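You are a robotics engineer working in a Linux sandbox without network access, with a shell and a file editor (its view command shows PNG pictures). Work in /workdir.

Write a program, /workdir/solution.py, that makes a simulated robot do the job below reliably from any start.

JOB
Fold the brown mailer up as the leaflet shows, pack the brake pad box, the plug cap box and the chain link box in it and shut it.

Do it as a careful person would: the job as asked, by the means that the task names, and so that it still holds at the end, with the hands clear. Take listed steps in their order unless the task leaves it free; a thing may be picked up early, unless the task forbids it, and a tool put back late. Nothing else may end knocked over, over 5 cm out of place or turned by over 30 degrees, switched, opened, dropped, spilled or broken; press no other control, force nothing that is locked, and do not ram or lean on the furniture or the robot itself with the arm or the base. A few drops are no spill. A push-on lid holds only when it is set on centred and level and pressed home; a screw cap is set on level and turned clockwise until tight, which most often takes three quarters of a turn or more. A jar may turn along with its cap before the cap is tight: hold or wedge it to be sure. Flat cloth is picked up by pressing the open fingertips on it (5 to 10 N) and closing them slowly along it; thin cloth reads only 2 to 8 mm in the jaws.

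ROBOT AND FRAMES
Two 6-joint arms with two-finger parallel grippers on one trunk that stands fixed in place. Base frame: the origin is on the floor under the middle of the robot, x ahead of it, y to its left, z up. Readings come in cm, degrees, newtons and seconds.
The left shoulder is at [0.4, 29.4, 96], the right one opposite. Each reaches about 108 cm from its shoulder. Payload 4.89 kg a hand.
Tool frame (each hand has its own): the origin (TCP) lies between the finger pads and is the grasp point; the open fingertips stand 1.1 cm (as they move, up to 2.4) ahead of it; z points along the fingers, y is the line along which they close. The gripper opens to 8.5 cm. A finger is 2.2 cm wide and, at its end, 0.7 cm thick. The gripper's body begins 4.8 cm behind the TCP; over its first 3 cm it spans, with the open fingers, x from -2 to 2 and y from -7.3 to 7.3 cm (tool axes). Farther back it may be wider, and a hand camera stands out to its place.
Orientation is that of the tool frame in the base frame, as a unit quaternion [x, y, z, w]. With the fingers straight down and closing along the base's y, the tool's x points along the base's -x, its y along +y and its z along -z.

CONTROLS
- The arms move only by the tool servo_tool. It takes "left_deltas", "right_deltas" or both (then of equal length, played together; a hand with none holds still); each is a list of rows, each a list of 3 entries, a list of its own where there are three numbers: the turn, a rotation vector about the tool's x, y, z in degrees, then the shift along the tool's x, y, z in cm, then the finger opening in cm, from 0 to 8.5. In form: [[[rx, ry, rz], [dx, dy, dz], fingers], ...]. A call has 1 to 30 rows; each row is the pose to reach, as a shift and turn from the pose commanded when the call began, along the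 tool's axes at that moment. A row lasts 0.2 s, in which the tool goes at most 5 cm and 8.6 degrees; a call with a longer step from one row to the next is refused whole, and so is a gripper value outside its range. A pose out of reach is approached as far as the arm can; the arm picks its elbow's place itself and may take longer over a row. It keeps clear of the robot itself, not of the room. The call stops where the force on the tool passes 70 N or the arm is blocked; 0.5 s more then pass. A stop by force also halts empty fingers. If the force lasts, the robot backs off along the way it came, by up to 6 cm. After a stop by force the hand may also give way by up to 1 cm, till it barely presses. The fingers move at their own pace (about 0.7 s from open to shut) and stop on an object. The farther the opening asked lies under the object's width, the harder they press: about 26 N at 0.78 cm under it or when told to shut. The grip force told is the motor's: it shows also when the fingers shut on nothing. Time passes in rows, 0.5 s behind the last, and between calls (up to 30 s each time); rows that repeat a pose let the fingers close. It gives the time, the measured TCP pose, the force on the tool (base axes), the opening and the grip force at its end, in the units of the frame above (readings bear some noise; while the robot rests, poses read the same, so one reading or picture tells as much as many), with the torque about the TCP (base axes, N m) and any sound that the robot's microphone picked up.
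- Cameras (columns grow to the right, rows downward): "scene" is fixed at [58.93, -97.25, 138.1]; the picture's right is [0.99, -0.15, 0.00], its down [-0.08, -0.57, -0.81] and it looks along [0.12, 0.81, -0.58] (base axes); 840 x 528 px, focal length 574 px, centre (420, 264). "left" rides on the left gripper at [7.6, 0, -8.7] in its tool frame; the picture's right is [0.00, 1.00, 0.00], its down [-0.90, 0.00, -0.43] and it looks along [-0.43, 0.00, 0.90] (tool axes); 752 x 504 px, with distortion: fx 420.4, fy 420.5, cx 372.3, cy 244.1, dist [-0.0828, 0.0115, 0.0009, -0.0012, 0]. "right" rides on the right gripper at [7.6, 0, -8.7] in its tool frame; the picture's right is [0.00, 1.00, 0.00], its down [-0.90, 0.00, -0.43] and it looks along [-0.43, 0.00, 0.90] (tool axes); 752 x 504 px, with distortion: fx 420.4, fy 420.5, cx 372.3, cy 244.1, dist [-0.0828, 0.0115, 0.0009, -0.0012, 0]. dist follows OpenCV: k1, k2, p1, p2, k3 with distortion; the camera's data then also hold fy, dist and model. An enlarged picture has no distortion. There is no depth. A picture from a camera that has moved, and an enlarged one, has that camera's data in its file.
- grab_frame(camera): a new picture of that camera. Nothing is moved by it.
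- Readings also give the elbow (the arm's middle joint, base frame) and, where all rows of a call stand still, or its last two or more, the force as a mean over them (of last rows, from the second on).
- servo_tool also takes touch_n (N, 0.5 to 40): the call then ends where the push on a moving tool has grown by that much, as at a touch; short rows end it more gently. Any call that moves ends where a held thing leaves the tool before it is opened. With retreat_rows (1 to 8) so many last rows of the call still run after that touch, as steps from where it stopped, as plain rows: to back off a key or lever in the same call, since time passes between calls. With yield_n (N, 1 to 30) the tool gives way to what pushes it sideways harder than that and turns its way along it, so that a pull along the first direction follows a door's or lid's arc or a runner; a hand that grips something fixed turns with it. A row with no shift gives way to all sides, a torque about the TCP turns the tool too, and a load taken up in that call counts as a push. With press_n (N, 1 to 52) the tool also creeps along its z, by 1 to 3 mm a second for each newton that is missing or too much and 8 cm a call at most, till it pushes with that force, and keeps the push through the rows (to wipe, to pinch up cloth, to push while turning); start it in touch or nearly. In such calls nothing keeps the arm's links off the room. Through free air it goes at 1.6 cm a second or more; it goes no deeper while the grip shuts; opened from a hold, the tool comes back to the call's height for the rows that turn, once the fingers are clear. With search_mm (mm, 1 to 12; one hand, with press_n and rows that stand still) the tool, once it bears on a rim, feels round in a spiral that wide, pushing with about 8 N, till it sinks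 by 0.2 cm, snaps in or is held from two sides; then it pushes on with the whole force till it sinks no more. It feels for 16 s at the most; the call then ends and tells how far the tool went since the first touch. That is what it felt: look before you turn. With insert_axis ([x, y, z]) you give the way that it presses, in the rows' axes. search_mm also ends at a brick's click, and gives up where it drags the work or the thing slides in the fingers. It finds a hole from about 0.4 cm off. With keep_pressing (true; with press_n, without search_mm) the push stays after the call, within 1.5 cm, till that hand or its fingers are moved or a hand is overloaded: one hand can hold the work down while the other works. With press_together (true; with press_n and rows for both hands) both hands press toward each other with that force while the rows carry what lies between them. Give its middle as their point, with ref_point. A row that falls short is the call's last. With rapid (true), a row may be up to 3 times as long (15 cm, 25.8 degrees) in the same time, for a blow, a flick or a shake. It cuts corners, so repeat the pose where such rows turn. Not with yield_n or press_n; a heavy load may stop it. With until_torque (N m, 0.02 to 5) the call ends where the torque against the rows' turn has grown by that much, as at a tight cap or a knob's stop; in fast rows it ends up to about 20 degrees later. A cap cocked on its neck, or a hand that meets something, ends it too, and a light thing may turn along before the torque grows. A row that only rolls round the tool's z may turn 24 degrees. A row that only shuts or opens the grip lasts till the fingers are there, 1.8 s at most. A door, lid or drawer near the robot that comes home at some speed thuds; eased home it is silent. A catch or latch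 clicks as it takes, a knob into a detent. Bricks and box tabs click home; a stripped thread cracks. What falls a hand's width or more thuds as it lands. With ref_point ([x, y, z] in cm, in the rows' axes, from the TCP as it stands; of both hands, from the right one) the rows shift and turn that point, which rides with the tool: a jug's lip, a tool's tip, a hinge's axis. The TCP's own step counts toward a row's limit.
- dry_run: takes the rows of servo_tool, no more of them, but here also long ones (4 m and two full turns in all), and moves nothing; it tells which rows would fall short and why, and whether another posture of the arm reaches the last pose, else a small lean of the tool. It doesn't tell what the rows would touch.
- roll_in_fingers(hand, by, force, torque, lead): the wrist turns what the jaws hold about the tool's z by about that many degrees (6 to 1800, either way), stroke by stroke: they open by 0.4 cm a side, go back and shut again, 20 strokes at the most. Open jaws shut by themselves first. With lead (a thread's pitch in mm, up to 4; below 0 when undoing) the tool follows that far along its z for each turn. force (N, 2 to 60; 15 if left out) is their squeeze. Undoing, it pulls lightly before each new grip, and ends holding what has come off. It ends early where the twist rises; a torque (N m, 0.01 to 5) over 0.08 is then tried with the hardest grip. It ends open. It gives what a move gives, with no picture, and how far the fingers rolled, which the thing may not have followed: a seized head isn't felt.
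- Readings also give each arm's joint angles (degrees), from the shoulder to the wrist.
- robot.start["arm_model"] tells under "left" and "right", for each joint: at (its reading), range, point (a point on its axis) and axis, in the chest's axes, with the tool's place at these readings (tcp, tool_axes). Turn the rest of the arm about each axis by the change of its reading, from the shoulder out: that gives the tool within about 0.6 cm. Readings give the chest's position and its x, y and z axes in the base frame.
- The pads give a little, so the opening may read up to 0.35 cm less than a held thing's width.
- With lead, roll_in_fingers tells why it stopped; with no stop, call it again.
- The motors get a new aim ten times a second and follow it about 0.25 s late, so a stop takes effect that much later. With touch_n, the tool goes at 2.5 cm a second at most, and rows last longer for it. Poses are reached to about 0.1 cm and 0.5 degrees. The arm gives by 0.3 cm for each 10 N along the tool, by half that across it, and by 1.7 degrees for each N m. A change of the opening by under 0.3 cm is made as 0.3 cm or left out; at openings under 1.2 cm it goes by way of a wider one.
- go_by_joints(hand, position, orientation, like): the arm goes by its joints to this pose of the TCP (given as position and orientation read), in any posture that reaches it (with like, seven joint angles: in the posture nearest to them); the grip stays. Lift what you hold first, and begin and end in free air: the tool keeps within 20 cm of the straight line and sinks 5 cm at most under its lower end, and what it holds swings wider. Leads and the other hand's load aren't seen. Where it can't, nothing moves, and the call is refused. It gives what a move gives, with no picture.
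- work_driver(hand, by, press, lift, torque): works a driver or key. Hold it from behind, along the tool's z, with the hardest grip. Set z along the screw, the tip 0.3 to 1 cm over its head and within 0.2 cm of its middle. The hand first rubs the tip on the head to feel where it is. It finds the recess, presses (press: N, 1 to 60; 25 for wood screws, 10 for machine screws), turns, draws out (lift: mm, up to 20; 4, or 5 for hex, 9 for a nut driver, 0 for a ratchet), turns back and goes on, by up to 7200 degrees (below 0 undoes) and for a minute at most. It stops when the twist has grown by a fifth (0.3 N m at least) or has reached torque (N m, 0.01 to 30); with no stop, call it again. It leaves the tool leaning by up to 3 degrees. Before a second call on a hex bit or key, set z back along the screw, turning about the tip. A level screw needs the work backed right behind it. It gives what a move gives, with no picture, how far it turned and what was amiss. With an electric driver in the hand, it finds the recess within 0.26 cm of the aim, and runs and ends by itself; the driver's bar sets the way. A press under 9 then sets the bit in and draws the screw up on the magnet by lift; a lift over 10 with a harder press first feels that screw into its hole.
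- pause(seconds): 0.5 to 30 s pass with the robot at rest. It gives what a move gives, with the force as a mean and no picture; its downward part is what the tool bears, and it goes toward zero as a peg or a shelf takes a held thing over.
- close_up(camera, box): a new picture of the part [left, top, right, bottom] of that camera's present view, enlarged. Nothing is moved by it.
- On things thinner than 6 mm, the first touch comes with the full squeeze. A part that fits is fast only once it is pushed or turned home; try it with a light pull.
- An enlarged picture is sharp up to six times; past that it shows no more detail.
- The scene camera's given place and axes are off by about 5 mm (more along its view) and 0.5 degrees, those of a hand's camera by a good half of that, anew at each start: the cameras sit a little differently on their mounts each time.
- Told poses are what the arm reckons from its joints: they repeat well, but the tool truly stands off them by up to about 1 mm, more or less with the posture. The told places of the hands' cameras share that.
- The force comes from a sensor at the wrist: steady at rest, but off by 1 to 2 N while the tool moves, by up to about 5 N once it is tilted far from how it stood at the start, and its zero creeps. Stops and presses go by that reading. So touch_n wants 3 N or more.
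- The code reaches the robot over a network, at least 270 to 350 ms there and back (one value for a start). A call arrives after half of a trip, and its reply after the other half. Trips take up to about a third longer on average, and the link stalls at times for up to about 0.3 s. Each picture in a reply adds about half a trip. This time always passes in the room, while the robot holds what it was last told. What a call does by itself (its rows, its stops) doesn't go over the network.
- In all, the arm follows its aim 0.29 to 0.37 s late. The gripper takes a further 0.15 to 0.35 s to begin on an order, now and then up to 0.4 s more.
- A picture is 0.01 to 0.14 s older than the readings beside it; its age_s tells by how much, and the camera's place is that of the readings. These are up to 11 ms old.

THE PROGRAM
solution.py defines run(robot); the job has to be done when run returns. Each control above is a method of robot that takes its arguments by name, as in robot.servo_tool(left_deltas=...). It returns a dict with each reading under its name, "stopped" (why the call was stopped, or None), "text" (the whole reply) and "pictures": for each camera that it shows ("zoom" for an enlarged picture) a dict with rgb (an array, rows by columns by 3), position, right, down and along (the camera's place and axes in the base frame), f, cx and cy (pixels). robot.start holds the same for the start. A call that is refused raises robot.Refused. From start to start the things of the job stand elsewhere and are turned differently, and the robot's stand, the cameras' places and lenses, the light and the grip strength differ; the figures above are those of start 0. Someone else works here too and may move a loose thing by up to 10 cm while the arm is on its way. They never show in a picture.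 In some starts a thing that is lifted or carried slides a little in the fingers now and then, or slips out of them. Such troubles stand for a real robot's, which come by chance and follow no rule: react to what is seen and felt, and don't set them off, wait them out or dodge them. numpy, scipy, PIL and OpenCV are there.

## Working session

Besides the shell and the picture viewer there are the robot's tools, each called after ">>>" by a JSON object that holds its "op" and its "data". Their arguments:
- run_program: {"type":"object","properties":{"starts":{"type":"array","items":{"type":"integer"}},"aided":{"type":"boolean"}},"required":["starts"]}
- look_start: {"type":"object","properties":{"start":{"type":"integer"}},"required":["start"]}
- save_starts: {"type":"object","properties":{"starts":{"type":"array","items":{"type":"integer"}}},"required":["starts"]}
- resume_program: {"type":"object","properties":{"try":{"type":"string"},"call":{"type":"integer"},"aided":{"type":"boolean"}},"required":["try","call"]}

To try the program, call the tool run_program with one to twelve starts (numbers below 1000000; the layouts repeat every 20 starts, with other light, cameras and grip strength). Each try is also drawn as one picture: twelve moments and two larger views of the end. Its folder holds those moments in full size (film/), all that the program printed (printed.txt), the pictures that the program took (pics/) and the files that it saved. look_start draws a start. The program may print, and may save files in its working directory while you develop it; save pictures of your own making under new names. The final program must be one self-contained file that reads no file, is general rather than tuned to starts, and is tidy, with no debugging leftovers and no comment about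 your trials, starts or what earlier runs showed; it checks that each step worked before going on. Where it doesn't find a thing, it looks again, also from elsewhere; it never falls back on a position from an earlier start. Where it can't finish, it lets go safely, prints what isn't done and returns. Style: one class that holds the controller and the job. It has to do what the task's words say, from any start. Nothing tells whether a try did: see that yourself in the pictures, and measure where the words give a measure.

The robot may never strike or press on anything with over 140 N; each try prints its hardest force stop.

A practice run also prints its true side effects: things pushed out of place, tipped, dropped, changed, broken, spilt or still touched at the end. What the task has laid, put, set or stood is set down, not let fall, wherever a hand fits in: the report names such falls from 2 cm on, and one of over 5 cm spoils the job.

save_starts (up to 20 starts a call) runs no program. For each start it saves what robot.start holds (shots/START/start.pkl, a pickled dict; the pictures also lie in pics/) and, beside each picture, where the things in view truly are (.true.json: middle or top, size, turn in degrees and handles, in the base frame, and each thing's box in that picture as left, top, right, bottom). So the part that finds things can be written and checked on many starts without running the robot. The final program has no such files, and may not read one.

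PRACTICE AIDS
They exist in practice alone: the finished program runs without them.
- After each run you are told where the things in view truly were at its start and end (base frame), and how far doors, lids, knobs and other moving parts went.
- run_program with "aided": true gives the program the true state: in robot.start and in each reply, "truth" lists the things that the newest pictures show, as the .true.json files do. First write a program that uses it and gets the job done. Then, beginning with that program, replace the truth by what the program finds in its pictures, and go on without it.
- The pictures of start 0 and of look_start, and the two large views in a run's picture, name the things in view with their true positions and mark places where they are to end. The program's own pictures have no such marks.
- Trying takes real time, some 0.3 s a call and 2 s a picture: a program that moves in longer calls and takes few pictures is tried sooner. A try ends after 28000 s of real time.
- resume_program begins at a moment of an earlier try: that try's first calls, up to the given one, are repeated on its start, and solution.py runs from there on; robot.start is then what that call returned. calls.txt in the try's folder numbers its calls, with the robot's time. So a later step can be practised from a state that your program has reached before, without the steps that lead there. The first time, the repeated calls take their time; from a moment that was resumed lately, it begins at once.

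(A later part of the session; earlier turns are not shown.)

View /workdir/tmp/m0.png

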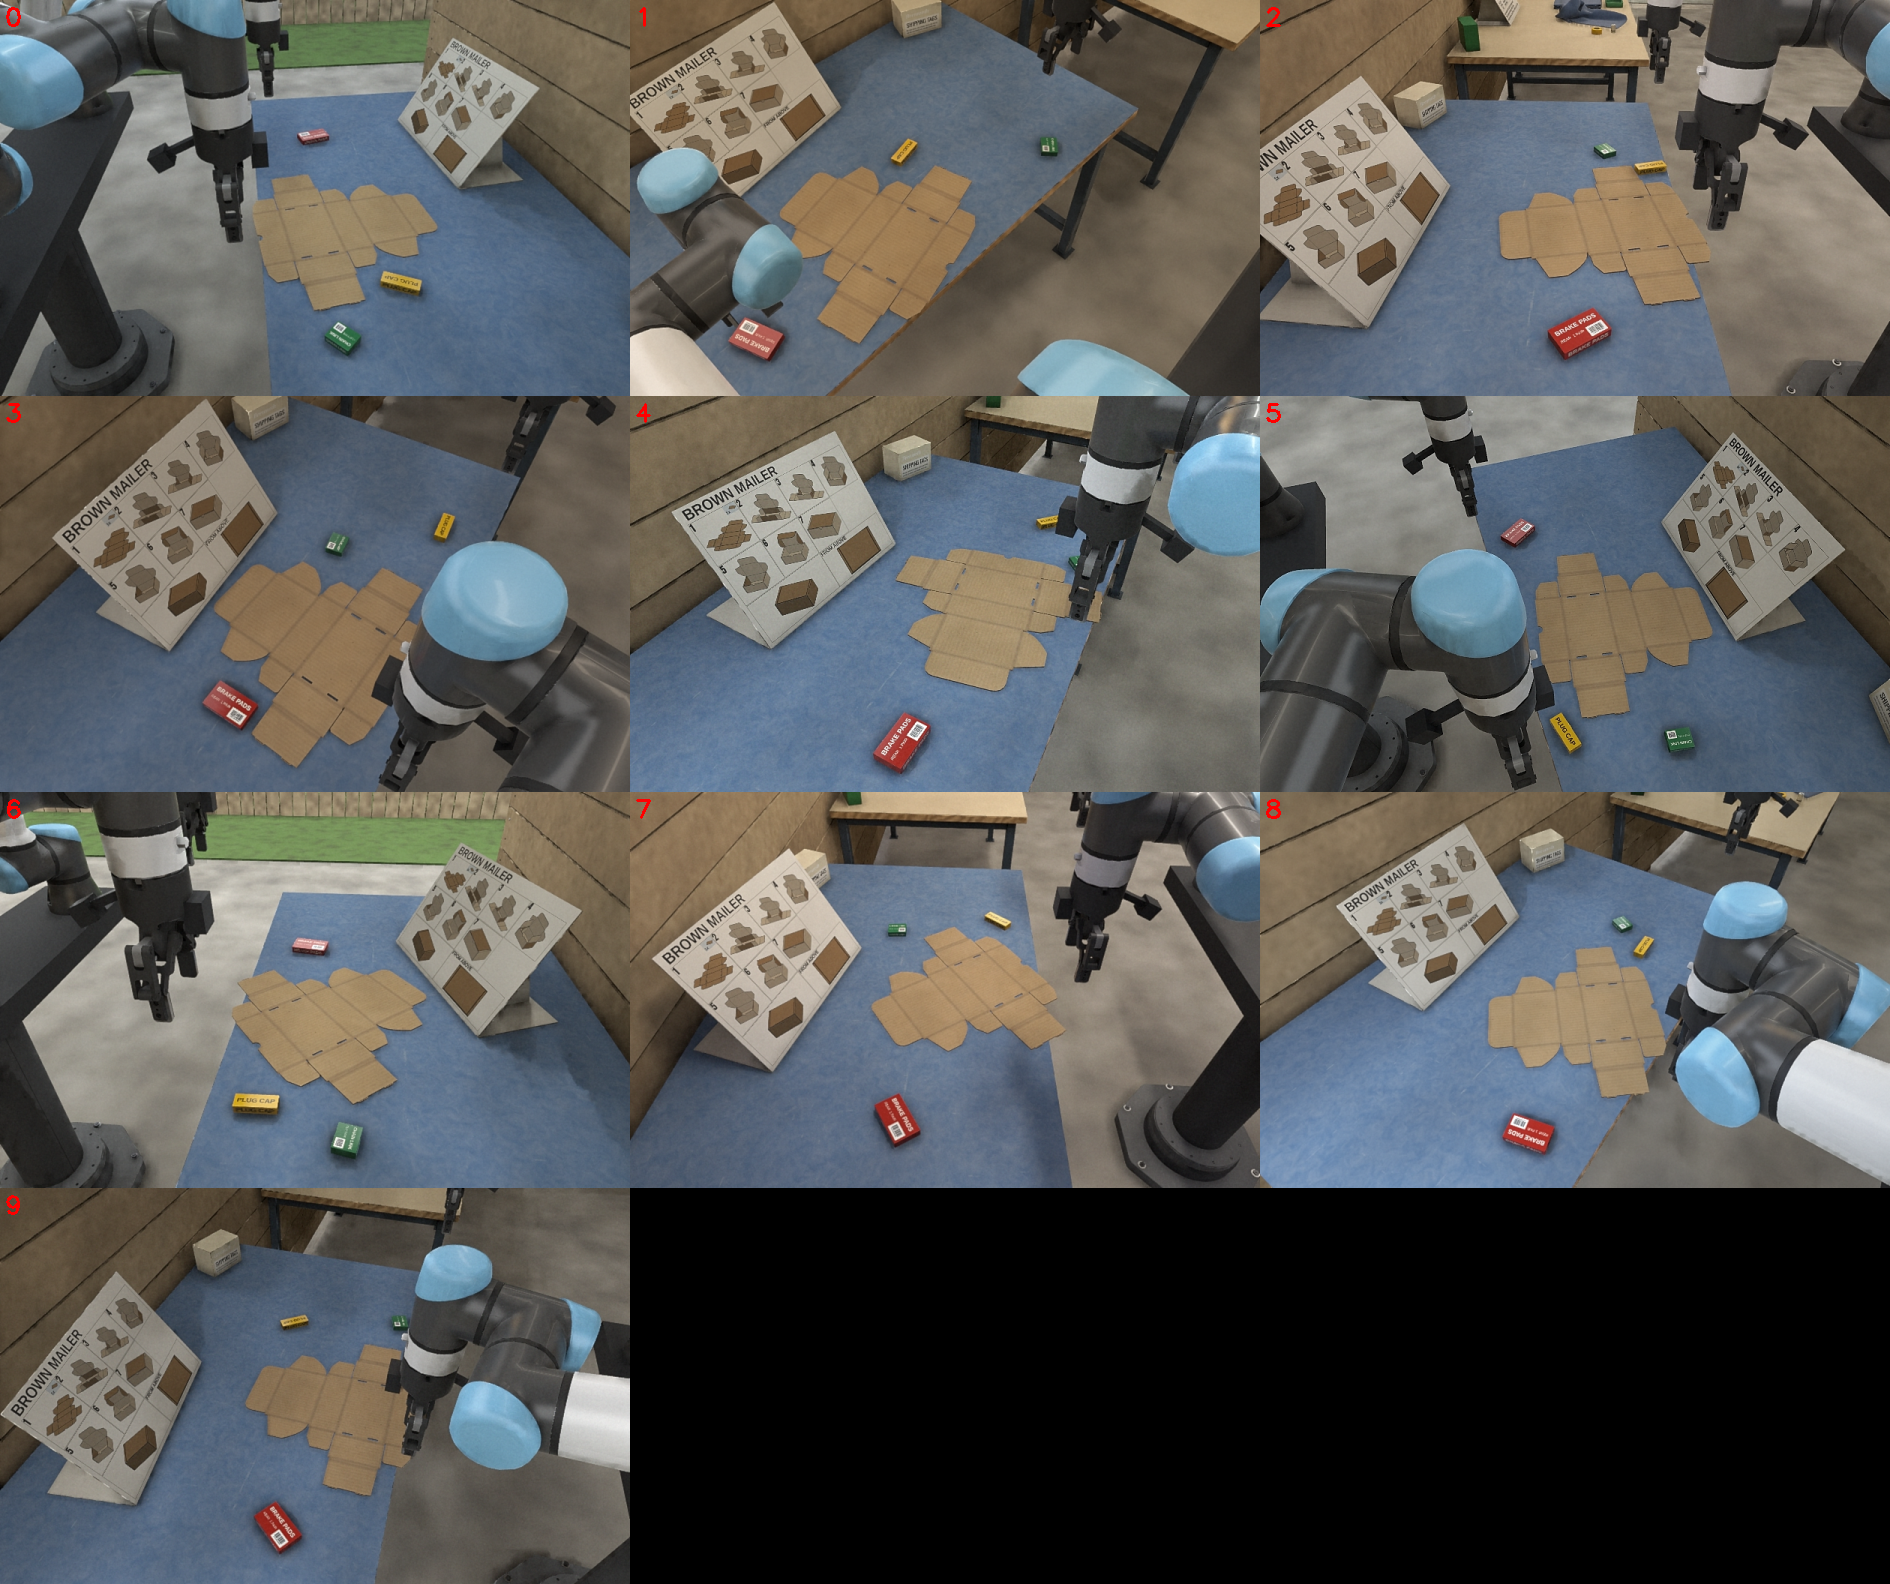

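View /workdir/tmp/m1.png

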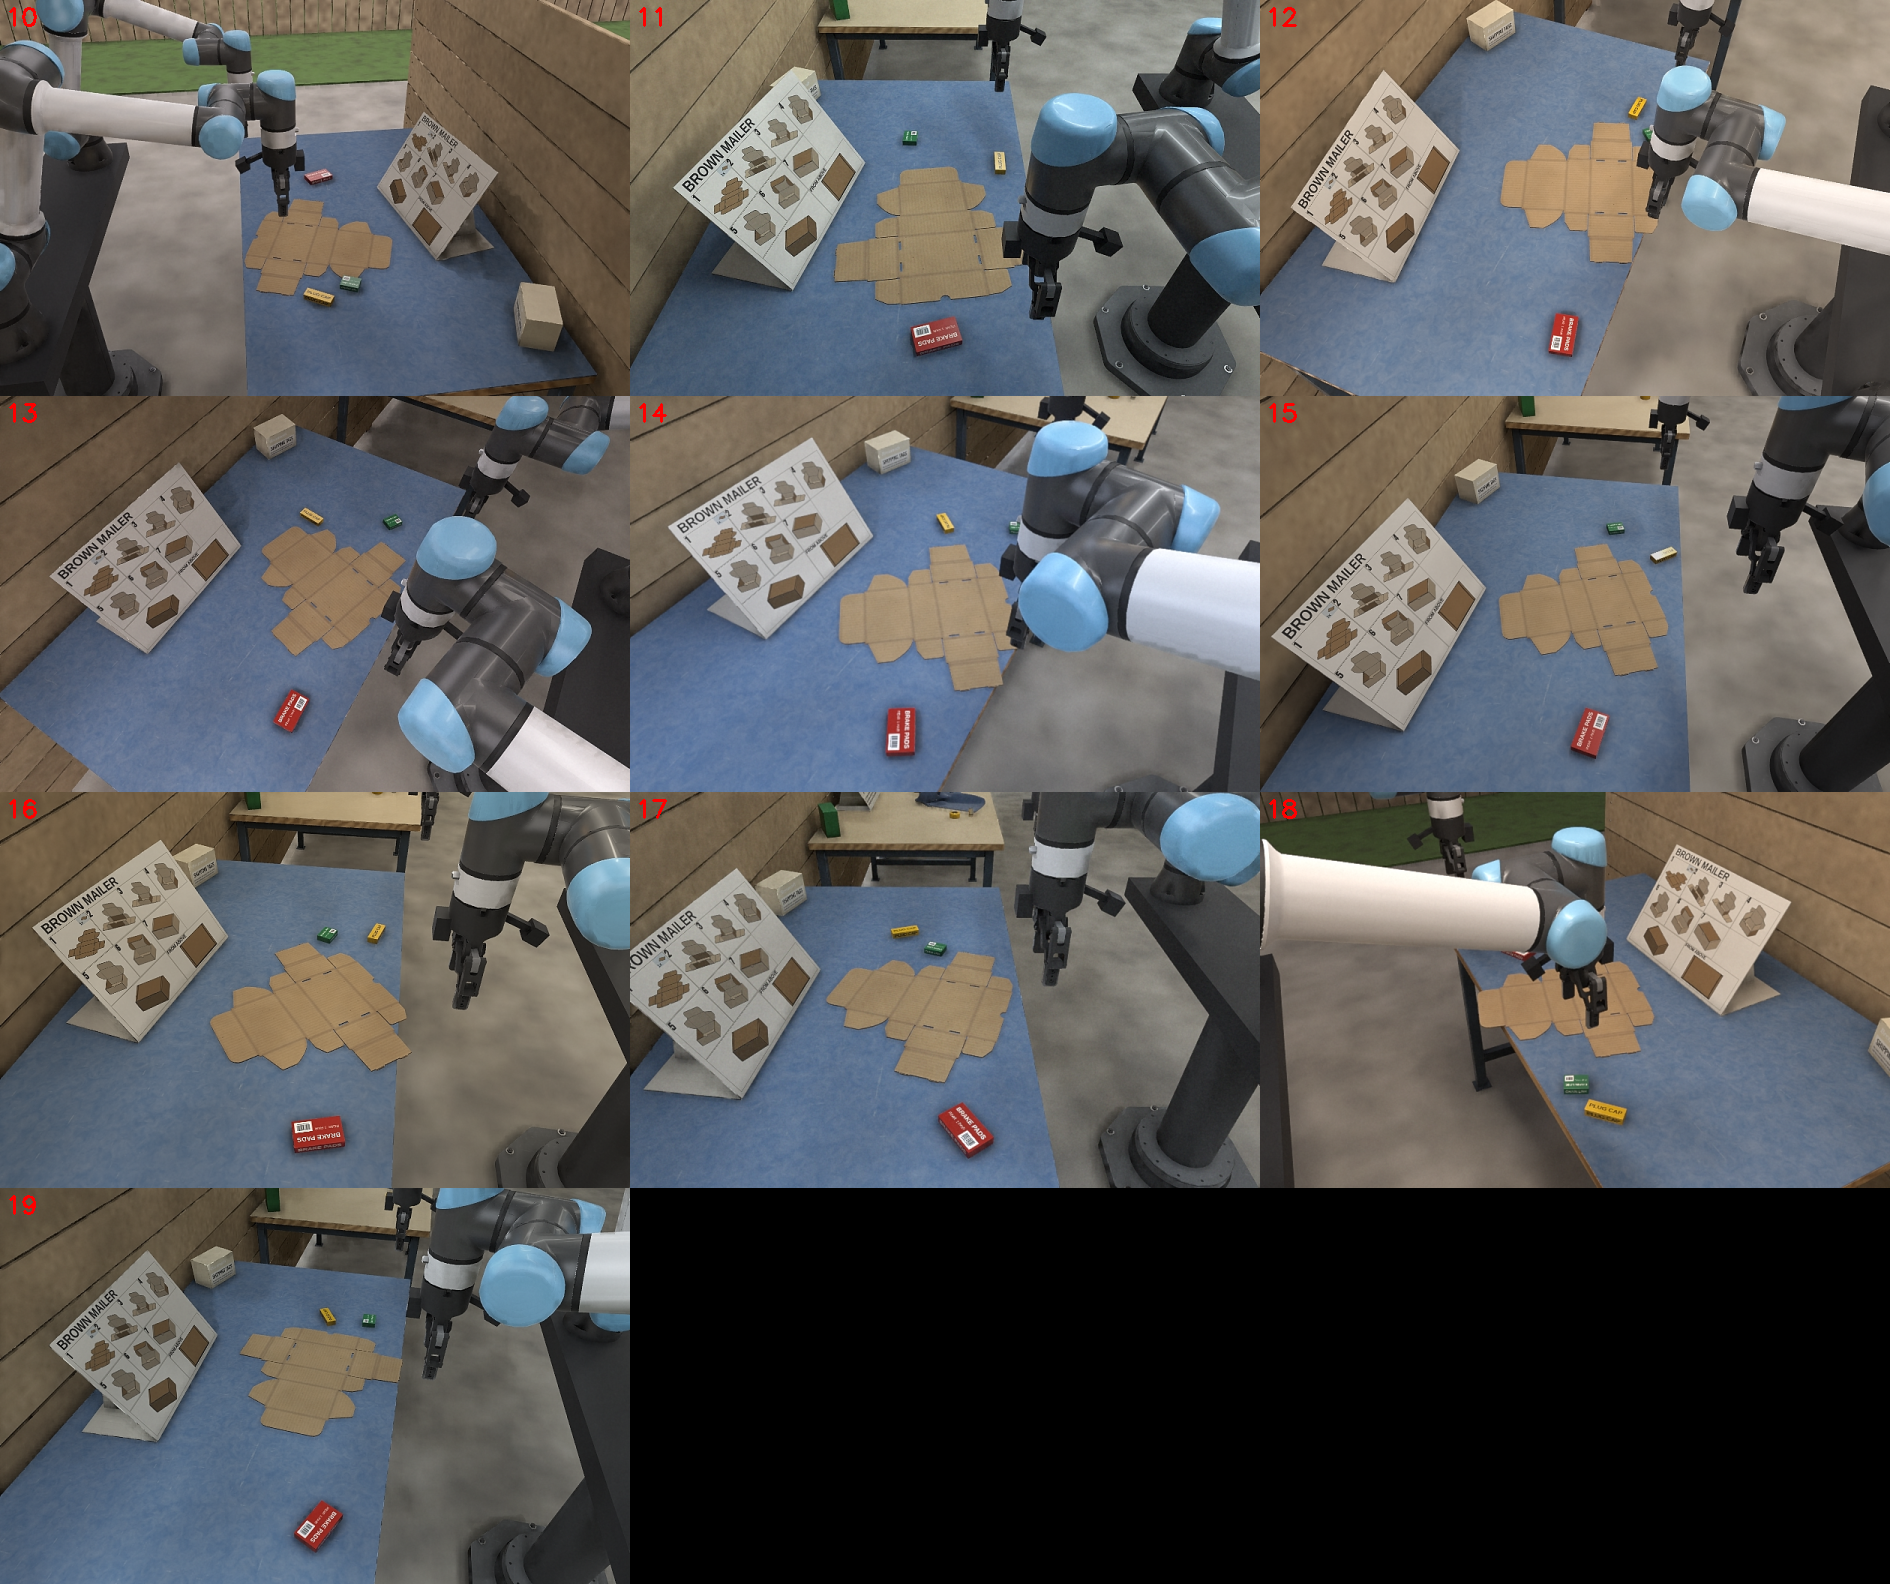

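```bash
cd /workdir; python3 -c "
import json,pickle
for i in range(20):
    T={}
    for c in ['scene','left','right']:
        for t in json.load(open(f'shots/{i}/pics/000_{c}.true.json'))['things']: T[t['name']]=t
    d=pickle.load(open(f'shots/{i}/start.pkl','rb'))
    print(i, d['left_position'], d['right_position'], d['chest position'], d['chest axes'][0], d['pictures']['scene']['position'])
    for n,t in T.items():
        if 'size' in t: print('   ',n,t.get('centre',t.get('top')),t['size'],t['yaw'])
    t=T.get('brown mailer front wall'); print('    fw',t and t['centre'])
    print('   ',[n for n in T if 'size' not in T[n] and 'brown' not in n])
"; python3 -c "
import pkgutil
print(sorted(m.name for m in pkgutil.iter_modules() if 'packages' in str(getattr(m.module_finder,'path',''))))"
```

```text
0 [62.62, 2.05, 99.99] [55.05, -47.85, 100.31] [-0.0, 0.01, 96.0] [1.0, -0.0004, 0.0] [ 58.93 -97.25 138.1 ]
    brown mailer [69.5, -22.0, 74.1] [18.6, 11.3, 0.3] -84.0
    brake pad box [76.5, 21.7, 74.8] [8.8, 5.2, 1.7] -166.0
    brown mailer inside [69.9, -22.0, 74.3] [14.2, 8.6] -84.0
    plug cap box [84.7, -41.6, 74.8] [7.6, 2.8, 1.7] 152.0
    chain link box [70.9, -52.4, 74.8] [5.0, 4.0, 1.6] 132.0
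    fw [60.7, -23.0, 74.1]
    []
1 [67.7, 33.1, 97.87] [65.26, -37.47, 104.21] [0.01, 0.01, 96.0] [1.0, -0.0004, 0.0] [ 23.05  37.9  167.31]
    brown mailer [71.9, 2.9, 74.1] [18.6, 11.3, 0.3] -75.0
    brake pad box [75.5, 36.8, 74.8] [8.8, 5.2, 1.7] 22.0
    brown mailer inside [72.3, 3.0, 74.3] [14.2, 8.6] -75.0
    plug cap box [90.6, -15.3, 74.8] [7.6, 2.8, 1.7] 104.0
    chain link box [66.3, -41.6, 74.8] [5.0, 4.0, 1.6] 131.0
    fw [63.3, 0.6, 74.1]
    []
2 [68.2, 23.17, 99.47] [67.44, -33.22, 97.27] [-0.01, 0.01, 96.0] [1.0, -0.0004, 0.0] [ 85.25  73.25 134.5 ]
    brown mailer [72.8, -5.0, 74.1] [18.6, 11.3, 0.3] -79.0
    brake pad box [84.8, 25.2, 74.8] [8.8, 5.2, 1.7] -146.0
    brown mailer inside [73.2, -4.9, 74.3] [14.2, 8.6] -79.0
    plug cap box [67.4, -26.5, 74.8] [7.6, 2.8, 1.7] 16.0
    chain link box [78.5, -34.9, 74.8] [5.0, 4.0, 1.6] 121.0
    fw [64.1, -6.6, 74.1]
    []
3 [57.69, 17.08, 105.82] [60.98, -33.99, 107.47] [-0.0, -0.01, 96.02] [1.0, -0.0004, 0.0] [ 58.97  35.99 157.88]
    brown mailer [74.2, -2.4, 74.1] [18.6, 11.3, 0.3] -96.0
    brake pad box [87.7, 17.4, 74.8] [8.8, 5.2, 1.7] 177.0
    brown mailer inside [74.6, -2.4, 74.3] [14.2, 8.6] -96.0
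    plug cap box [69.0, -43.1, 74.8] [7.6, 2.8, 1.7] 94.0
    chain link box [88.5, -26.1, 74.8] [5.0, 4.0, 1.6] 97.0
    fw [65.4, -1.4, 74.1]
    []
4 [58.24, 24.58, 102.39] [52.13, -20.57, 105.7] [0.01, -0.0, 96.02] [1.0, -0.0004, 0.0] [ 53.87  75.22 141.68]
    brown mailer [80.2, -3.6, 74.1] [18.6, 11.3, 0.3] 9.0
    brake pad box [78.7, 40.6, 74.8] [8.8, 5.2, 1.7] -93.0
    brown mailer inside [80.2, -3.2, 74.3] [14.2, 8.6] 9.0
    plug cap box [77.3, -34.6, 74.8] [7.6, 2.8, 1.7] -133.0
    chain link box [65.3, -19.5, 74.8] [5.0, 4.0, 1.6] 131.0
    fw [81.7, -12.3, 74.1]
    []
5 [55.87, 4.45, 103.16] [52.22, -48.28, 108.22] [-0.02, 0.0, 96.01] [1.0, 0.0, 0.0] [ 52.9  -68.72 161.31]
    brown mailer [75.9, -15.3, 74.1] [18.6, 11.3, 0.3] -102.0
    brake pad box [67.9, 19.9, 74.8] [8.8, 5.2, 1.7] 34.0
    brown mailer inside [76.3, -15.4, 74.3] [14.2, 8.6] -102.0
    plug cap box [62.0, -38.7, 74.8] [7.6, 2.8, 1.7] -77.0
    chain link box [83.0, -47.6, 74.8] [5.0, 4.0, 1.6] 168.0
    fw [67.2, -13.5, 74.1]
    []
6 [54.42, 13.54, 105.49] [66.29, -33.29, 104.36] [-0.0, -0.0, 96.0] [1.0, -0.0004, 0.0] [ 87.   -76.52 135.69]
    brown mailer [78.3, -1.8, 74.1] [18.6, 11.3, 0.3] -51.0
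    brake pad box [76.2, 30.8, 74.8] [8.8, 5.2, 1.7] -10.0
    brown mailer inside [78.6, -1.5, 74.3] [14.2, 8.6] -51.0
    plug cap box [72.0, -24.6, 74.8] [7.6, 2.8, 1.7] 1.0
    chain link box [87.7, -30.7, 74.8] [5.0, 4.0, 1.6] -102.0
    fw [71.3, -7.3, 74.1]
    []
7 [64.27, 20.84, 102.47] [56.92, -26.49, 106.89] [0.0, 0.01, 96.01] [1.0, -0.0004, 0.0] [ 83.3   75.96 147.62]
    brown mailer [76.2, -3.5, 74.1] [18.6, 11.3, 0.3] -55.0
    brake pad box [93.7, 36.3, 74.8] [8.8, 5.2, 1.7] 123.0
    brown mailer inside [76.5, -3.3, 74.3] [14.2, 8.6] -55.0
    plug cap box [72.7, -27.9, 74.8] [7.6, 2.8, 1.7] 140.0
    chain link box [101.1, -21.9, 74.8] [5.0, 4.0, 1.6] -175.0
    fw [68.9, -8.6, 74.1]
    []
8 [54.33, 13.79, 98.75] [68.53, -42.62, 104.87] [0.0, -0.01, 95.99] [1.0, -0.0004, 0.0] [ 49.57  54.1  155.28]
    brown mailer [78.9, -4.2, 74.1] [18.6, 11.3, 0.3] -49.0
    brake pad box [75.5, 31.3, 74.8] [8.8, 5.2, 1.7] 15.0
    brown mailer inside [79.2, -3.9, 74.3] [14.2, 8.6] -49.0
    plug cap box [81.9, -29.2, 74.8] [7.6, 2.8, 1.7] 93.0
    chain link box [91.9, -34.6, 74.8] [5.0, 4.0, 1.6] 154.0
    fw [72.1, -10.0, 74.1]
    []
9 [62.55, 13.17, 100.78] [62.77, -50.36, 104.46] [-0.0, 0.0, 95.99] [1.0, -0.0004, 0.0] [ 65.34  59.43 156.91]
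    brown mailer [72.3, -11.1, 74.1] [18.6, 11.3, 0.3] -89.0
    brake pad box [83.0, 23.7, 74.8] [8.8, 5.2, 1.7] 144.0
    brown mailer inside [72.7, -11.1, 74.3] [14.2, 8.6] -89.0
    plug cap box [98.9, -36.7, 74.8] [7.6, 2.8, 1.7] 36.0
    chain link box [69.7, -45.1, 74.8] [5.0, 4.0, 1.6] 106.0
    fw [63.5, -11.1, 74.1]
    []
10 [61.02, 20.99, 99.14] [68.73, -32.8, 105.7] [0.01, 0.01, 95.99] [1.0, -0.0004, 0.0] [  62.51 -137.08  173.22]
    brown mailer [73.4, -7.2, 74.1] [18.6, 11.3, 0.3] -109.0
    brake pad box [85.8, 28.5, 74.8] [8.8, 5.2, 1.7] 21.0
    brown mailer inside [73.8, -7.3, 74.3] [14.2, 8.6] -109.0
    plug cap box [77.4, -32.8, 74.8] [7.6, 2.8, 1.7] -32.0
    chain link box [86.6, -28.6, 74.8] [5.0, 4.0, 1.6] 155.0
    fw [65.0, -4.4, 74.1]
    []
11 [65.85, 39.73, 97.48] [67.05, -17.6, 98.98] [-0.02, 0.01, 96.01] [1.0, -0.0004, 0.0] [ 77.97  74.27 149.91]
    brown mailer [80.5, 16.2, 74.1] [18.6, 11.3, 0.3] -172.0
    brake pad box [80.5, 36.4, 74.8] [8.8, 5.2, 1.7] 16.0
    brown mailer inside [80.6, 15.8, 74.3] [14.2, 8.6] -172.0
    plug cap box [64.8, -14.5, 74.8] [7.6, 2.8, 1.7] -91.0
    chain link box [90.0, -25.4, 74.8] [5.0, 4.0, 1.6] -92.0
    fw [79.3, 25.0, 74.1]
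    []
12 [59.66, 24.53, 105.18] [66.69, -20.77, 102.4] [0.01, -0.02, 96.0] [1.0, -0.0004, 0.0] [ 52.36  87.95 190.68]
    brown mailer [75.5, 3.9, 74.1] [18.6, 11.3, 0.3] -70.0
    brake pad box [71.3, 46.9, 74.8] [8.8, 5.2, 1.7] 102.0
    brown mailer inside [75.9, 4.0, 74.3] [14.2, 8.6] -70.0
    plug cap box [77.9, -25.6, 74.8] [7.6, 2.8, 1.7] 86.0
    chain link box [70.6, -17.8, 74.8] [5.0, 4.0, 1.6] -137.0
    fw [67.2, 0.9, 74.1]
    []
13 [53.64, 16.33, 107.09] [53.54, -29.11, 97.6] [-0.02, -0.0, 96.02] [1.0, 0.0, 0.0] [ 54.25  46.18 168.14]
    brown mailer [75.4, -5.5, 74.1] [18.6, 11.3, 0.3] -106.0
    brake pad box [70.0, 30.5, 74.8] [8.8, 5.2, 1.7] -88.0
    brown mailer inside [75.7, -5.6, 74.3] [14.2, 8.6] -106.0
    plug cap box [97.9, -25.9, 74.8] [7.6, 2.8, 1.7] 173.0
    chain link box [74.1, -37.6, 74.8] [5.0, 4.0, 1.6] -121.0
    fw [66.8, -3.0, 74.1]
    []
14 [53.2, 17.59, 101.18] [66.17, -32.51, 101.49] [0.01, 0.01, 95.99] [1.0, -0.0004, 0.0] [ 44.59  60.39 151.61]
    brown mailer [74.4, -1.9, 74.1] [18.6, 11.3, 0.3] -53.0
    brake pad box [69.3, 32.4, 74.8] [8.8, 5.2, 1.7] 121.0
    brown mailer inside [74.7, -1.6, 74.3] [14.2, 8.6] -53.0
    plug cap box [93.4, -28.3, 74.8] [7.6, 2.8, 1.7] -41.0
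    chain link box [73.7, -36.7, 74.8] [5.0, 4.0, 1.6] 24.0
    fw [67.3, -7.2, 74.1]
    []
15 [54.73, 12.21, 108.14] [66.74, -41.54, 99.02] [0.01, 0.02, 96.02] [1.0, -0.0004, 0.0] [ 74.75  64.01 152.21]
    brown mailer [77.0, -9.4, 74.1] [18.6, 11.3, 0.3] -69.0
    brake pad box [77.4, 28.2, 74.8] [8.8, 5.2, 1.7] -102.0
    brown mailer inside [77.4, -9.2, 74.3] [14.2, 8.6] -69.0
    plug cap box [63.3, -29.0, 74.8] [7.6, 2.8, 1.7] 37.0
    chain link box [78.4, -40.0, 74.8] [5.0, 4.0, 1.6] -162.0
    fw [68.7, -12.5, 74.1]
    []
16 [56.51, 21.66, 101.53] [60.78, -37.76, 102.1] [-0.0, -0.01, 96.01] [1.0, -0.0004, 0.0] [ 69.11  77.42 146.31]
    brown mailer [78.3, -2.2, 74.1] [18.6, 11.3, 0.3] -51.0
    brake pad box [76.3, 34.8, 74.8] [8.8, 5.2, 1.7] 18.0
    brown mailer inside [78.6, -1.9, 74.3] [14.2, 8.6] -51.0
    plug cap box [70.2, -29.6, 74.8] [7.6, 2.8, 1.7] -105.0
    chain link box [83.7, -26.8, 74.8] [5.0, 4.0, 1.6] -109.0
    fw [71.3, -7.7, 74.1]
    []
17 [60.33, 28.83, 100.97] [53.94, -15.21, 101.63] [0.01, -0.01, 96.01] [1.0, -0.0004, 0.0] [ 75.05  87.55 139.3 ]
    brown mailer [74.2, 6.2, 74.1] [18.6, 11.3, 0.3] -106.0
    brake pad box [72.2, 40.3, 74.8] [8.8, 5.2, 1.7] 125.0
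    brown mailer inside [74.6, 6.0, 74.3] [14.2, 8.6] -106.0
    plug cap box [87.8, -26.8, 74.8] [7.6, 2.8, 1.7] -161.0
    chain link box [78.8, -17.7, 74.8] [5.0, 4.0, 1.6] -21.0
    fw [65.7, 8.7, 74.1]
    []
18 [62.63, 33.89, 100.86] [67.52, -24.51, 98.21] [-0.01, -0.03, 96.01] [1.0, -0.0004, 0.0] [ 34.61 -91.5  153.13]
    brown mailer [87.6, 7.6, 74.1] [18.6, 11.3, 0.3] 75.0
    brake pad box [78.0, 35.9, 74.8] [8.8, 5.2, 1.7] -62.0
    brown mailer inside [87.2, 7.7, 74.3] [14.2, 8.6] 75.0
    plug cap box [70.9, -28.6, 74.8] [7.6, 2.8, 1.7] -46.0
    chain link box [69.2, -19.4, 74.8] [5.0, 4.0, 1.6] 155.0
    fw None
    []
19 [54.56, 12.84, 103.9] [63.27, -43.42, 99.75] [-0.02, -0.01, 95.99] [1.0, 0.0, 0.0] [ 61.24  71.34 150.27]
    brown mailer [80.7, -18.6, 74.1] [18.6, 11.3, 0.3] -3.0
    brake pad box [69.8, 32.7, 74.8] [8.8, 5.2, 1.7] 65.0
    brown mailer inside [80.7, -18.2, 74.3] [14.2, 8.6] -3.0
    plug cap box [82.6, -38.0, 74.8] [7.6, 2.8, 1.7] -59.0
    chain link box [69.3, -38.8, 74.8] [5.0, 4.0, 1.6] 93.0
    fw [80.2, -27.4, 74.1]
    []
['OpenGL', 'PIL', 'absl', 'etils', 'fsspec', 'glfw', 'importlib_resources', 'mujoco', 'numpy', 'scipy', 'typing_extensions', 'zipp']
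```

```bash
cd /workdir; cat > lib0.py <<'EOF'
import numpy as np, cv2
from scipy.spatial.transform import Rotation as Rot, Slerp
def pose(s,h): return np.array(s[h+'_position'],float), Rot.from_quat(s[h+'_orientation']).as_matrix()
def toolR(z,y):
    z=np.array(z,float); z/=np.linalg.norm(z); y=np.array(y,float); y-=z*(y@z); y/=np.linalg.norm(y)
    return np.column_stack([np.cross(y,z),y,z])
def goto(robot,s,h,p,R,g):
    for _ in range(3):
        p0,R0=pose(s,h)
        rv=Rot.from_matrix(R0.T@R).as_rotvec(degrees=True); d=R0.T@(np.array(p)-p0)
        n=int(max(np.linalg.norm(rv)/7,np.linalg.norm(d)/4,1))+1
        rows=[[list(map(float,rv*k/n)),list(map(float,d*k/n)),g] for k in range(1,n+1)]
        s=robot.servo_tool(**{h+'_deltas':rows[:30]})
        if n<=30: break
    return s
EOF
cat lib0.py > solution.py; cat >> solution.py <<'EOF'
def run(robot):
    s=robot.start
    for t in s['truth']: print(t)
    s=goto(robot,s,'right',[55,-50,105],toolR([0,0,-1],[0,1,0]),8.5)
    s=goto(robot,s,'left',[88,-2,108],toolR([0.35,0,-1],[0,1,0]),8.5)
    print(s['text']); print(s['pictures'].keys())
    robot.grab_frame(camera='left')
    robot.close_up(camera='left',box=[176,120,576,420])
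    s=goto(robot,s,'left',[88,-2,108],toolR([0.35,0,-1],[0,-1,0]),8.5) if False else s
    robot.close_up(camera='scene',box=[40,10,400,340])
    robot.close_up(camera='scene',box=[60,100,240,260])
    robot.close_up(camera='scene',box=[180,20,360,180])
    robot.close_up(camera='scene',box=[140,170,320,330])
    robot.close_up(camera='scene',box=[220,90,400,250])
EOF
```

```text
(no output)
```

>>> {"op": "run_program", "data": {"starts": [3], "aided": true}}

```text
start 3: the program ran to its end; ended at 9 s after 9 calls; force stops 0; side effects: none; picture: runs/002_start3/film.png
truly, at the start (base frame, cm): brown mailer middle [74.2, -2.4, 74.1], turned -96.0 degrees; brake pad box middle [87.7, 17.4, 74.8], turned 177.0 degrees; brown mailer inside top [74.6, -2.4, 74.3], turned -96.0 degrees; plug cap box middle [69.0, -43.1, 74.8], turned 94.0 degrees; chain link box middle [88.5, -26.1, 74.8], turned 97.0 degrees; brown mailer left front ear middle [66.7, 10.0, 74.1], turned to -0.0 degrees (shut 90.0, open 0.0); brown mailer left wall top middle [75.9, 13.7, 74.1], turned to 0.0 degrees (shut 90.0, open 0.0); brown mailer left inner wall middle [76.3, 17.2, 74.1], turned to 0.0 degrees (shut 90.0, open 0.0); brown mailer left outer wall middle [75.5, 10.1, 74.1], turned to -0.0 degrees (shut 90.0, open 0.0); brown mailer right inner wall middle [72.1, -22.0, 74.1], turned to 0.0 degrees (shut 90.0, open 0.0); brown mailer front wall middle [65.4, -1.4, 74.1], turned to 0.0 degrees (shut 90.0, open 0.0); brown mailer right wall top middle [72.5, -18.5, 74.1], turned to 0.0 degrees (shut 90.0, open 0.0); brown mailer right front ear middle [64.3, -12.9, 74.1], turned to -0.0 degrees (shut 90.0, open 0.0); brown mailer right outer wall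 middle [72.9, -14.9, 74.1], turned to -0.0 degrees (shut 90.0, open 0.0); brown mailer left back ear middle [84.1, 8.1, 74.1], turned to 0.0 degrees (shut 90.0, open 0.0); brown mailer right back ear middle [81.7, -14.8, 74.1], turned to 0.0 degrees (shut 90.0, open 0.0)
truly, at the end (base frame, cm): brown mailer middle [74.2, -2.4, 74.1], turned -96.0 degrees; brake pad box middle [87.7, 17.4, 74.8], turned 177.0 degrees; brown mailer inside top [74.6, -2.4, 74.3], turned -96.0 degrees; plug cap box middle [69.0, -43.1, 74.8], turned 94.0 degrees; chain link box middle [88.5, -26.1, 74.8], turned 97.0 degrees; brown mailer lid middle [91.8, -4.3, 74.1], turned to -0.0 degrees (shut 90.0, open 0.0); brown mailer back wall middle [83.1, -3.3, 74.1], turned to -0.0 degrees (shut 90.0, open 0.0); brown mailer left lid wing middle [92.9, 6.3, 74.1], turned to 0.0 degrees (shut 90.0, open 0.0); brown mailer left back ear middle [84.1, 8.1, 74.1], turned to 0.0 degrees (shut 90.0, open 0.0); brown mailer tuck flap middle [100.1, -5.1, 74.1], turned to -0.0 degrees (shut 90.0, open 0.0); brown mailer right lid wing middle [90.6, -14.8, 74.1], turned to 0.0 degrees (shut 90.0, open 0.0); brown mailer right back ear middle [81.7, -14.8, 74.1], turned to 0.0 degrees (shut 90.0, open 0.0); leaflet middle [114.9, -6.6, 87.3], turned -89.0 degrees; brown mailer left outer wall middle [75.5, 10.1, 74.1], turned to -0.0 degrees (shut 90.0, open 0.0); brown mailer left wall top middle [75.9, 13.7, 74.1], turned to 0.0 degrees (shut 90.0, open 0.0); brown mailer right outer wall middle [72.9, -14.9, 74.1], turned to -0.0 degrees (shut 90.0, open 0.0)
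truly, parts that move: brown mailer left front ear turns from 90 (shut) to 0 (open) degrees: -0 at the start, -0 to -0 on the way, -0 at the end; brown mailer left wall top turns from 90 (shut) to 0 (open) degrees: 0 at the start, 0 to 0 on the way, 0 at the end; brown mailer left inner wall turns from 90 (shut) to 0 (open) degrees: 0 at the start, 0 to 0 on the way, 0 at the end; brown mailer left outer wall turns from 90 (shut) to 0 (open) degrees: -0 at the start, -0 to -0 on the way, -0 at the end; brown mailer right inner wall turns from 90 (shut) to 0 (open) degrees: 0 at the start, 0 to 0 on the way, 0 at the end; brown mailer front wall turns from 90 (shut) to 0 (open) degrees: 0 at the start, 0 to 0 on the way, 0 at the end; brown mailer right wall top turns from 90 (shut) to 0 (open) degrees: 0 at the start, 0 to 0 on the way, 0 at the end; brown mailer right front ear turns from 90 (shut) to 0 (open) degrees: -0 at the start, -0 to -0 on the way, -0 at the end
ns', 'axis': [0.99, -0.11, 0.0], 'pivot': [76.0, 14.0, 74.1], 'now': 0.0, 'shut_open': [90.0, 0.0]}
{'name': 'brown mailer left outer wall', 'centre': [75.5, 10.1, 74.1], 'moves': 'turns', 'axis': [0.99, -0.11, 0.0], 'pivot': [75.2, 6.9, 74.1], 'now': -0.0, 'shut_open': [90.0, 0.0]}
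{'name': 'brown mailer right inner wall', 'centre': [72.1, -22.0, 74.1], 'handles': [[71.9, -24.4, 74.1]], 'moves': 'turns', 'axis': [-0.99, 0.11, 0.0], 'pivot': [72.4, -18.8, 74.1], 'now': 0.0, 'shut_open': [90.0, 0.0]}
{'name': 'brown mailer front wall', 'centre': [65.4, -1.4, 74.1], 'moves': 'turns', 'axis': [0.11, 0.99, 0.0], 'pivot': [68.6, -1.8, 74.1], 'now': 0.0, 'shut_open': [90.0, 0.0]}
{'name': 'brown mailer right wall top', 'centre': [72.5, -18.5, 74.1], 'moves': 'turns', 'axis': [-0.99, 0.11, 0.0], 'pivot': [72.5, -18.1, 74.1], 'now': 0.0, 'shut_open': [90.0, 0.0]}
{'name': 'brown mailer right front ear', 'centre': [64.3, -12.9, 74.1], 'handles': [[64.4, -14.9, 74.1]], 'moves': 'turns', 'axis': [-0.99, 0.11, 0.0], 'pivot': [64.3, -10.4, 74.1], 'now': -0.0, 'shut_open': [90.0, 0.0]}
{'name': 'brown mailer right outer wall', 'centre': [72.9, -14.9, 74.1], 'moves': 'turns', 'axis': [-0.99, 0.11, 0.0], 'pivot': [73.2, -11.7, 74.1], 'now': -0.0, 'shut_open': [90.0, 0.0]}
{'name': 'brown mailer left back ear', 'centre': [84.1, 8.1, 74.1], 'handles': [[84.0, 10.1, 74.1]], 'moves': 'turns', 'axis': [0.99, -0.11, 0.0], 'pivot': [84.1, 5.6, 74.1], 'now': 0.0, 'shut_open': [90.0, 0.0]}
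{'name': 'brown mailer right back ear', 'centre': [81.7, -14.8, 74.1], 'handles': [[81.1, -16.6, 74.1]], 'moves': 'turns', 'axis': [-0.99, 0.11, 0.0], 'pivot': [82.2, -12.3, 74.1], 'now': 0.0, 'shut_open': [90.0, 0.0]}
time_s: 4.9
left_position: [87.88, -1.9, 107.83]
left_orientation: [-0.001, 0.986, 0.001, 0.169]
left_wrist_force: [-0.9, 0.7, 0.1]
left_ft_torque: [-0.08, -0.12, -0.05]
left_opening: 8.51
left_finger_force: 0.0
left_joint angles: [21.8, 66.1, 0.0, 2.4, 86.6, 97.3, 20.8]
left_elbow: [41.8, 26.91, 113.19]
right_position: [54.99, -49.98, 105.05]
right_orientation: [0.0, 1.0, 0.0, 0.0]
right_wrist_force: [0.1, 0.1, 0.1]
right_ft_torque: [-0.02, 0.01, 0.0]
right_opening: 8.51
right_finger_force: 0.0
right_joint angles: [-24.9, -0.4, 0.0, 104.1, 103.7, 90.0, -24.9]
right_elbow: [5.98, -41.19, 138.51]
left joints allow a turn about the tool's z of: [0.0, 0.0]
chest position: [0.01, -0.01, 96.02]
chest axes: [[1.0, -0.0001, -0.0001], [0.0001, 1.0, 0.0], [0.0001, 0.0, 1.0]]
dict_keys([])
```

```bash
cd /workdir; ls -R runs/002_start3; cat runs/002_start3/calls.txt; python3 -c "
import cv2,glob
for f in sorted(glob.glob('runs/002_start3/pics/*.png')): print(f,cv2.imread(f).shape)"
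```

```text
runs/002_start3:
calls.txt
film
film.png
pics
printed.txt
solution.py

runs/002_start3/film:
00_0s.png
01_0s.png
02_0s.png
03_5s.png
04_5s.png
05_5s.png
06_5s.png
07_5s.png
08_5s.png
09_9s.png
10_9s.png
11_9s.png

runs/002_start3/pics:
000_left.json
000_left.png
000_right.json
000_right.png
000_scene.json
000_scene.png
003_left.json
003_left.png
005_zoom.json
005_zoom.png
006_zoom.json
006_zoom.png
007_zoom.json
007_zoom.png
008_zoom.json
008_zoom.png
009_zoom.json
009_zoom.png
010_zoom.json
010_zoom.png
1 1.9 s servo_tool
2 4.9 s servo_tool
3 5.2 s grab_frame
4 5.8 s close_up
5 6.2 s close_up
6 6.7 s close_up
7 7.1 s close_up
8 7.7 s close_up
9 8.2 s close_up
runs/002_start3/pics/000_left.png (504, 752, 3)
runs/002_start3/pics/000_right.png (504, 752, 3)
runs/002_start3/pics/000_scene.png (528, 840, 3)
runs/002_start3/pics/003_left.png (504, 752, 3)
runs/002_start3/pics/005_zoom.png (503, 752, 3)
runs/002_start3/pics/006_zoom.png (528, 840, 3)
runs/002_start3/pics/007_zoom.png (528, 840, 3)
runs/002_start3/pics/008_zoom.png (528, 840, 3)
runs/002_start3/pics/009_zoom.png (528, 840, 3)
runs/002_start3/pics/010_zoom.png (528, 840, 3)
```

View /workdir/runs/002_start3/film.png

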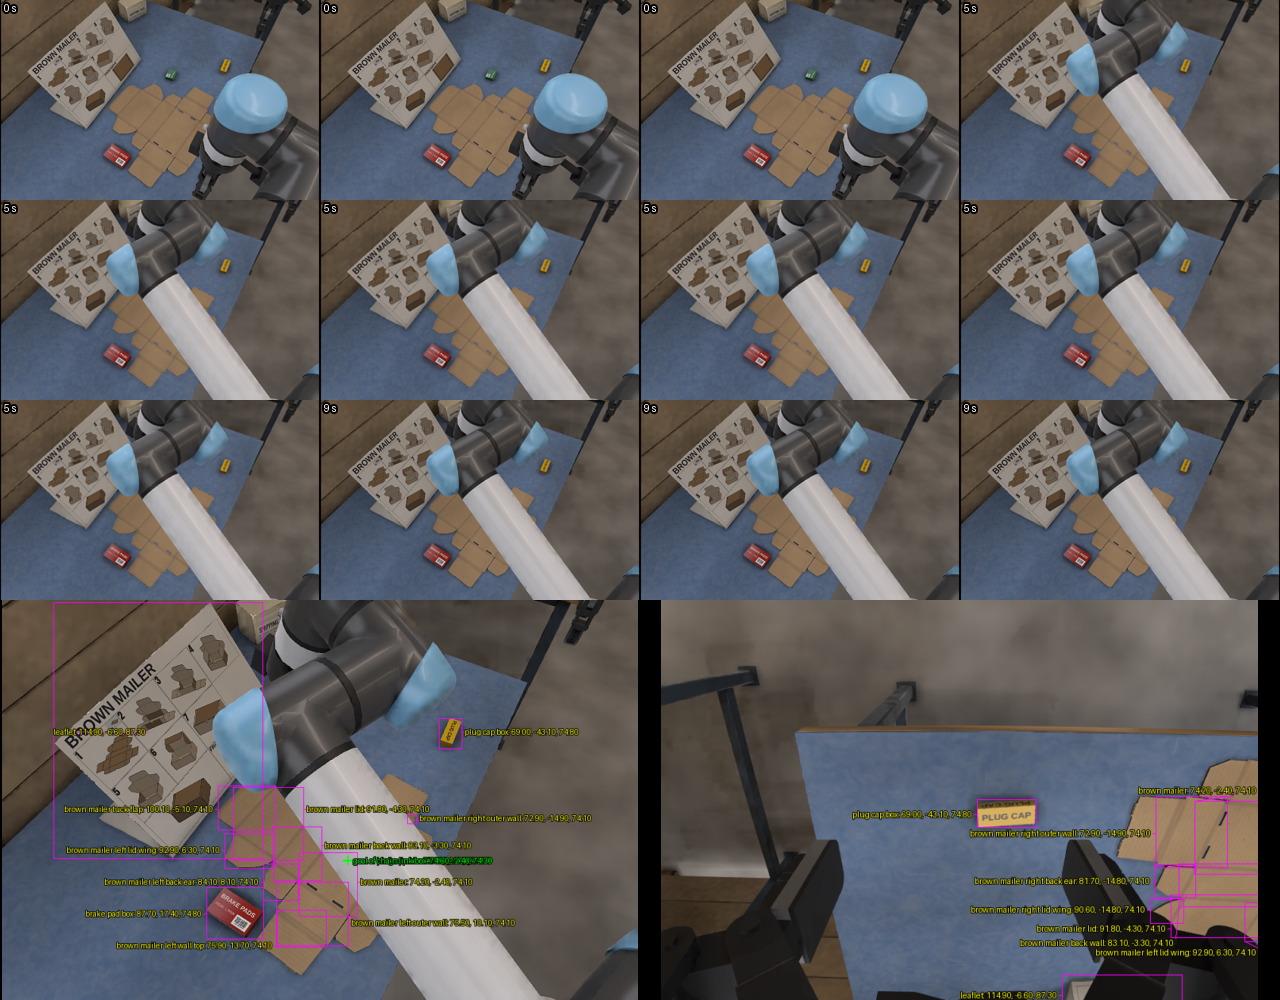

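View /workdir/runs/002_start3/pics/003_left.png

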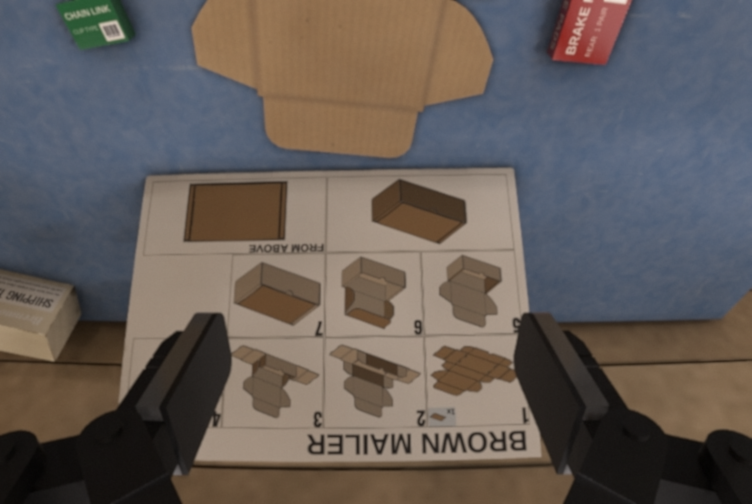

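View /workdir/runs/002_start3/pics/007_zoom.png

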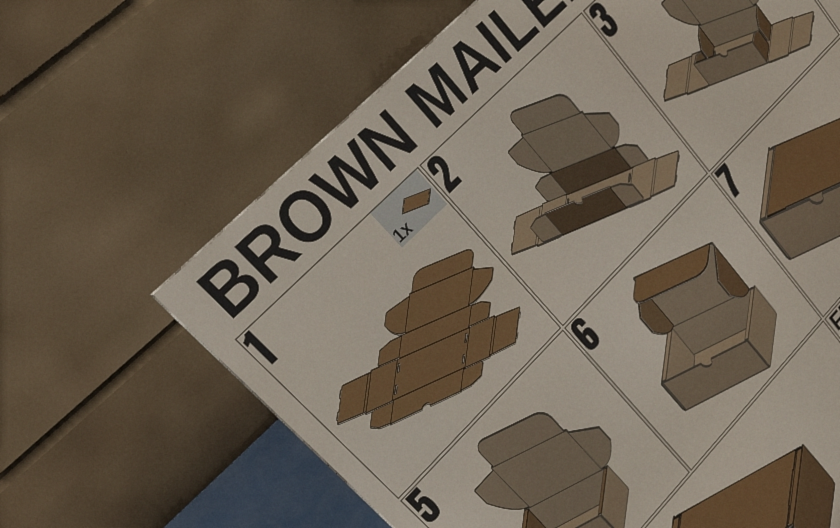

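```bash
cd /workdir; cat lib0.py > solution.py; cat >> solution.py <<'EOF'
def run(robot):
    s=robot.start
    s=goto(robot,s,'right',[55,-50,105],toolR([0,0,-1],[0,1,0]),8.5)
    s=goto(robot,s,'left',[86,-4,108],toolR([0.6,0,-1],[0,1,0]),8.5)
    r=robot.grab_frame(camera='left')
    P=r['pictures']['left']
    for x in (120,250,380):
        for y in (70,160,250):
            robot.close_up(camera='left',box=[x,y,x+180,y+120])
    s=goto(robot,s,'left',[80,-2,104],toolR([-0.3,0,-1],[0,1,0]),8.5)
    robot.grab_frame(camera='left')
    s=goto(robot,s,'left',[75,12,88],toolR([-0.3,0,-1],[0,1,0]),8.5)
    robot.grab_frame(camera='left')
    s=goto(robot,s,'left',[70,12,80],toolR([0.0,0,-1],[0,1,0]),0)
    robot.grab_frame(camera='left')
EOF
```

```text
(no output)
```

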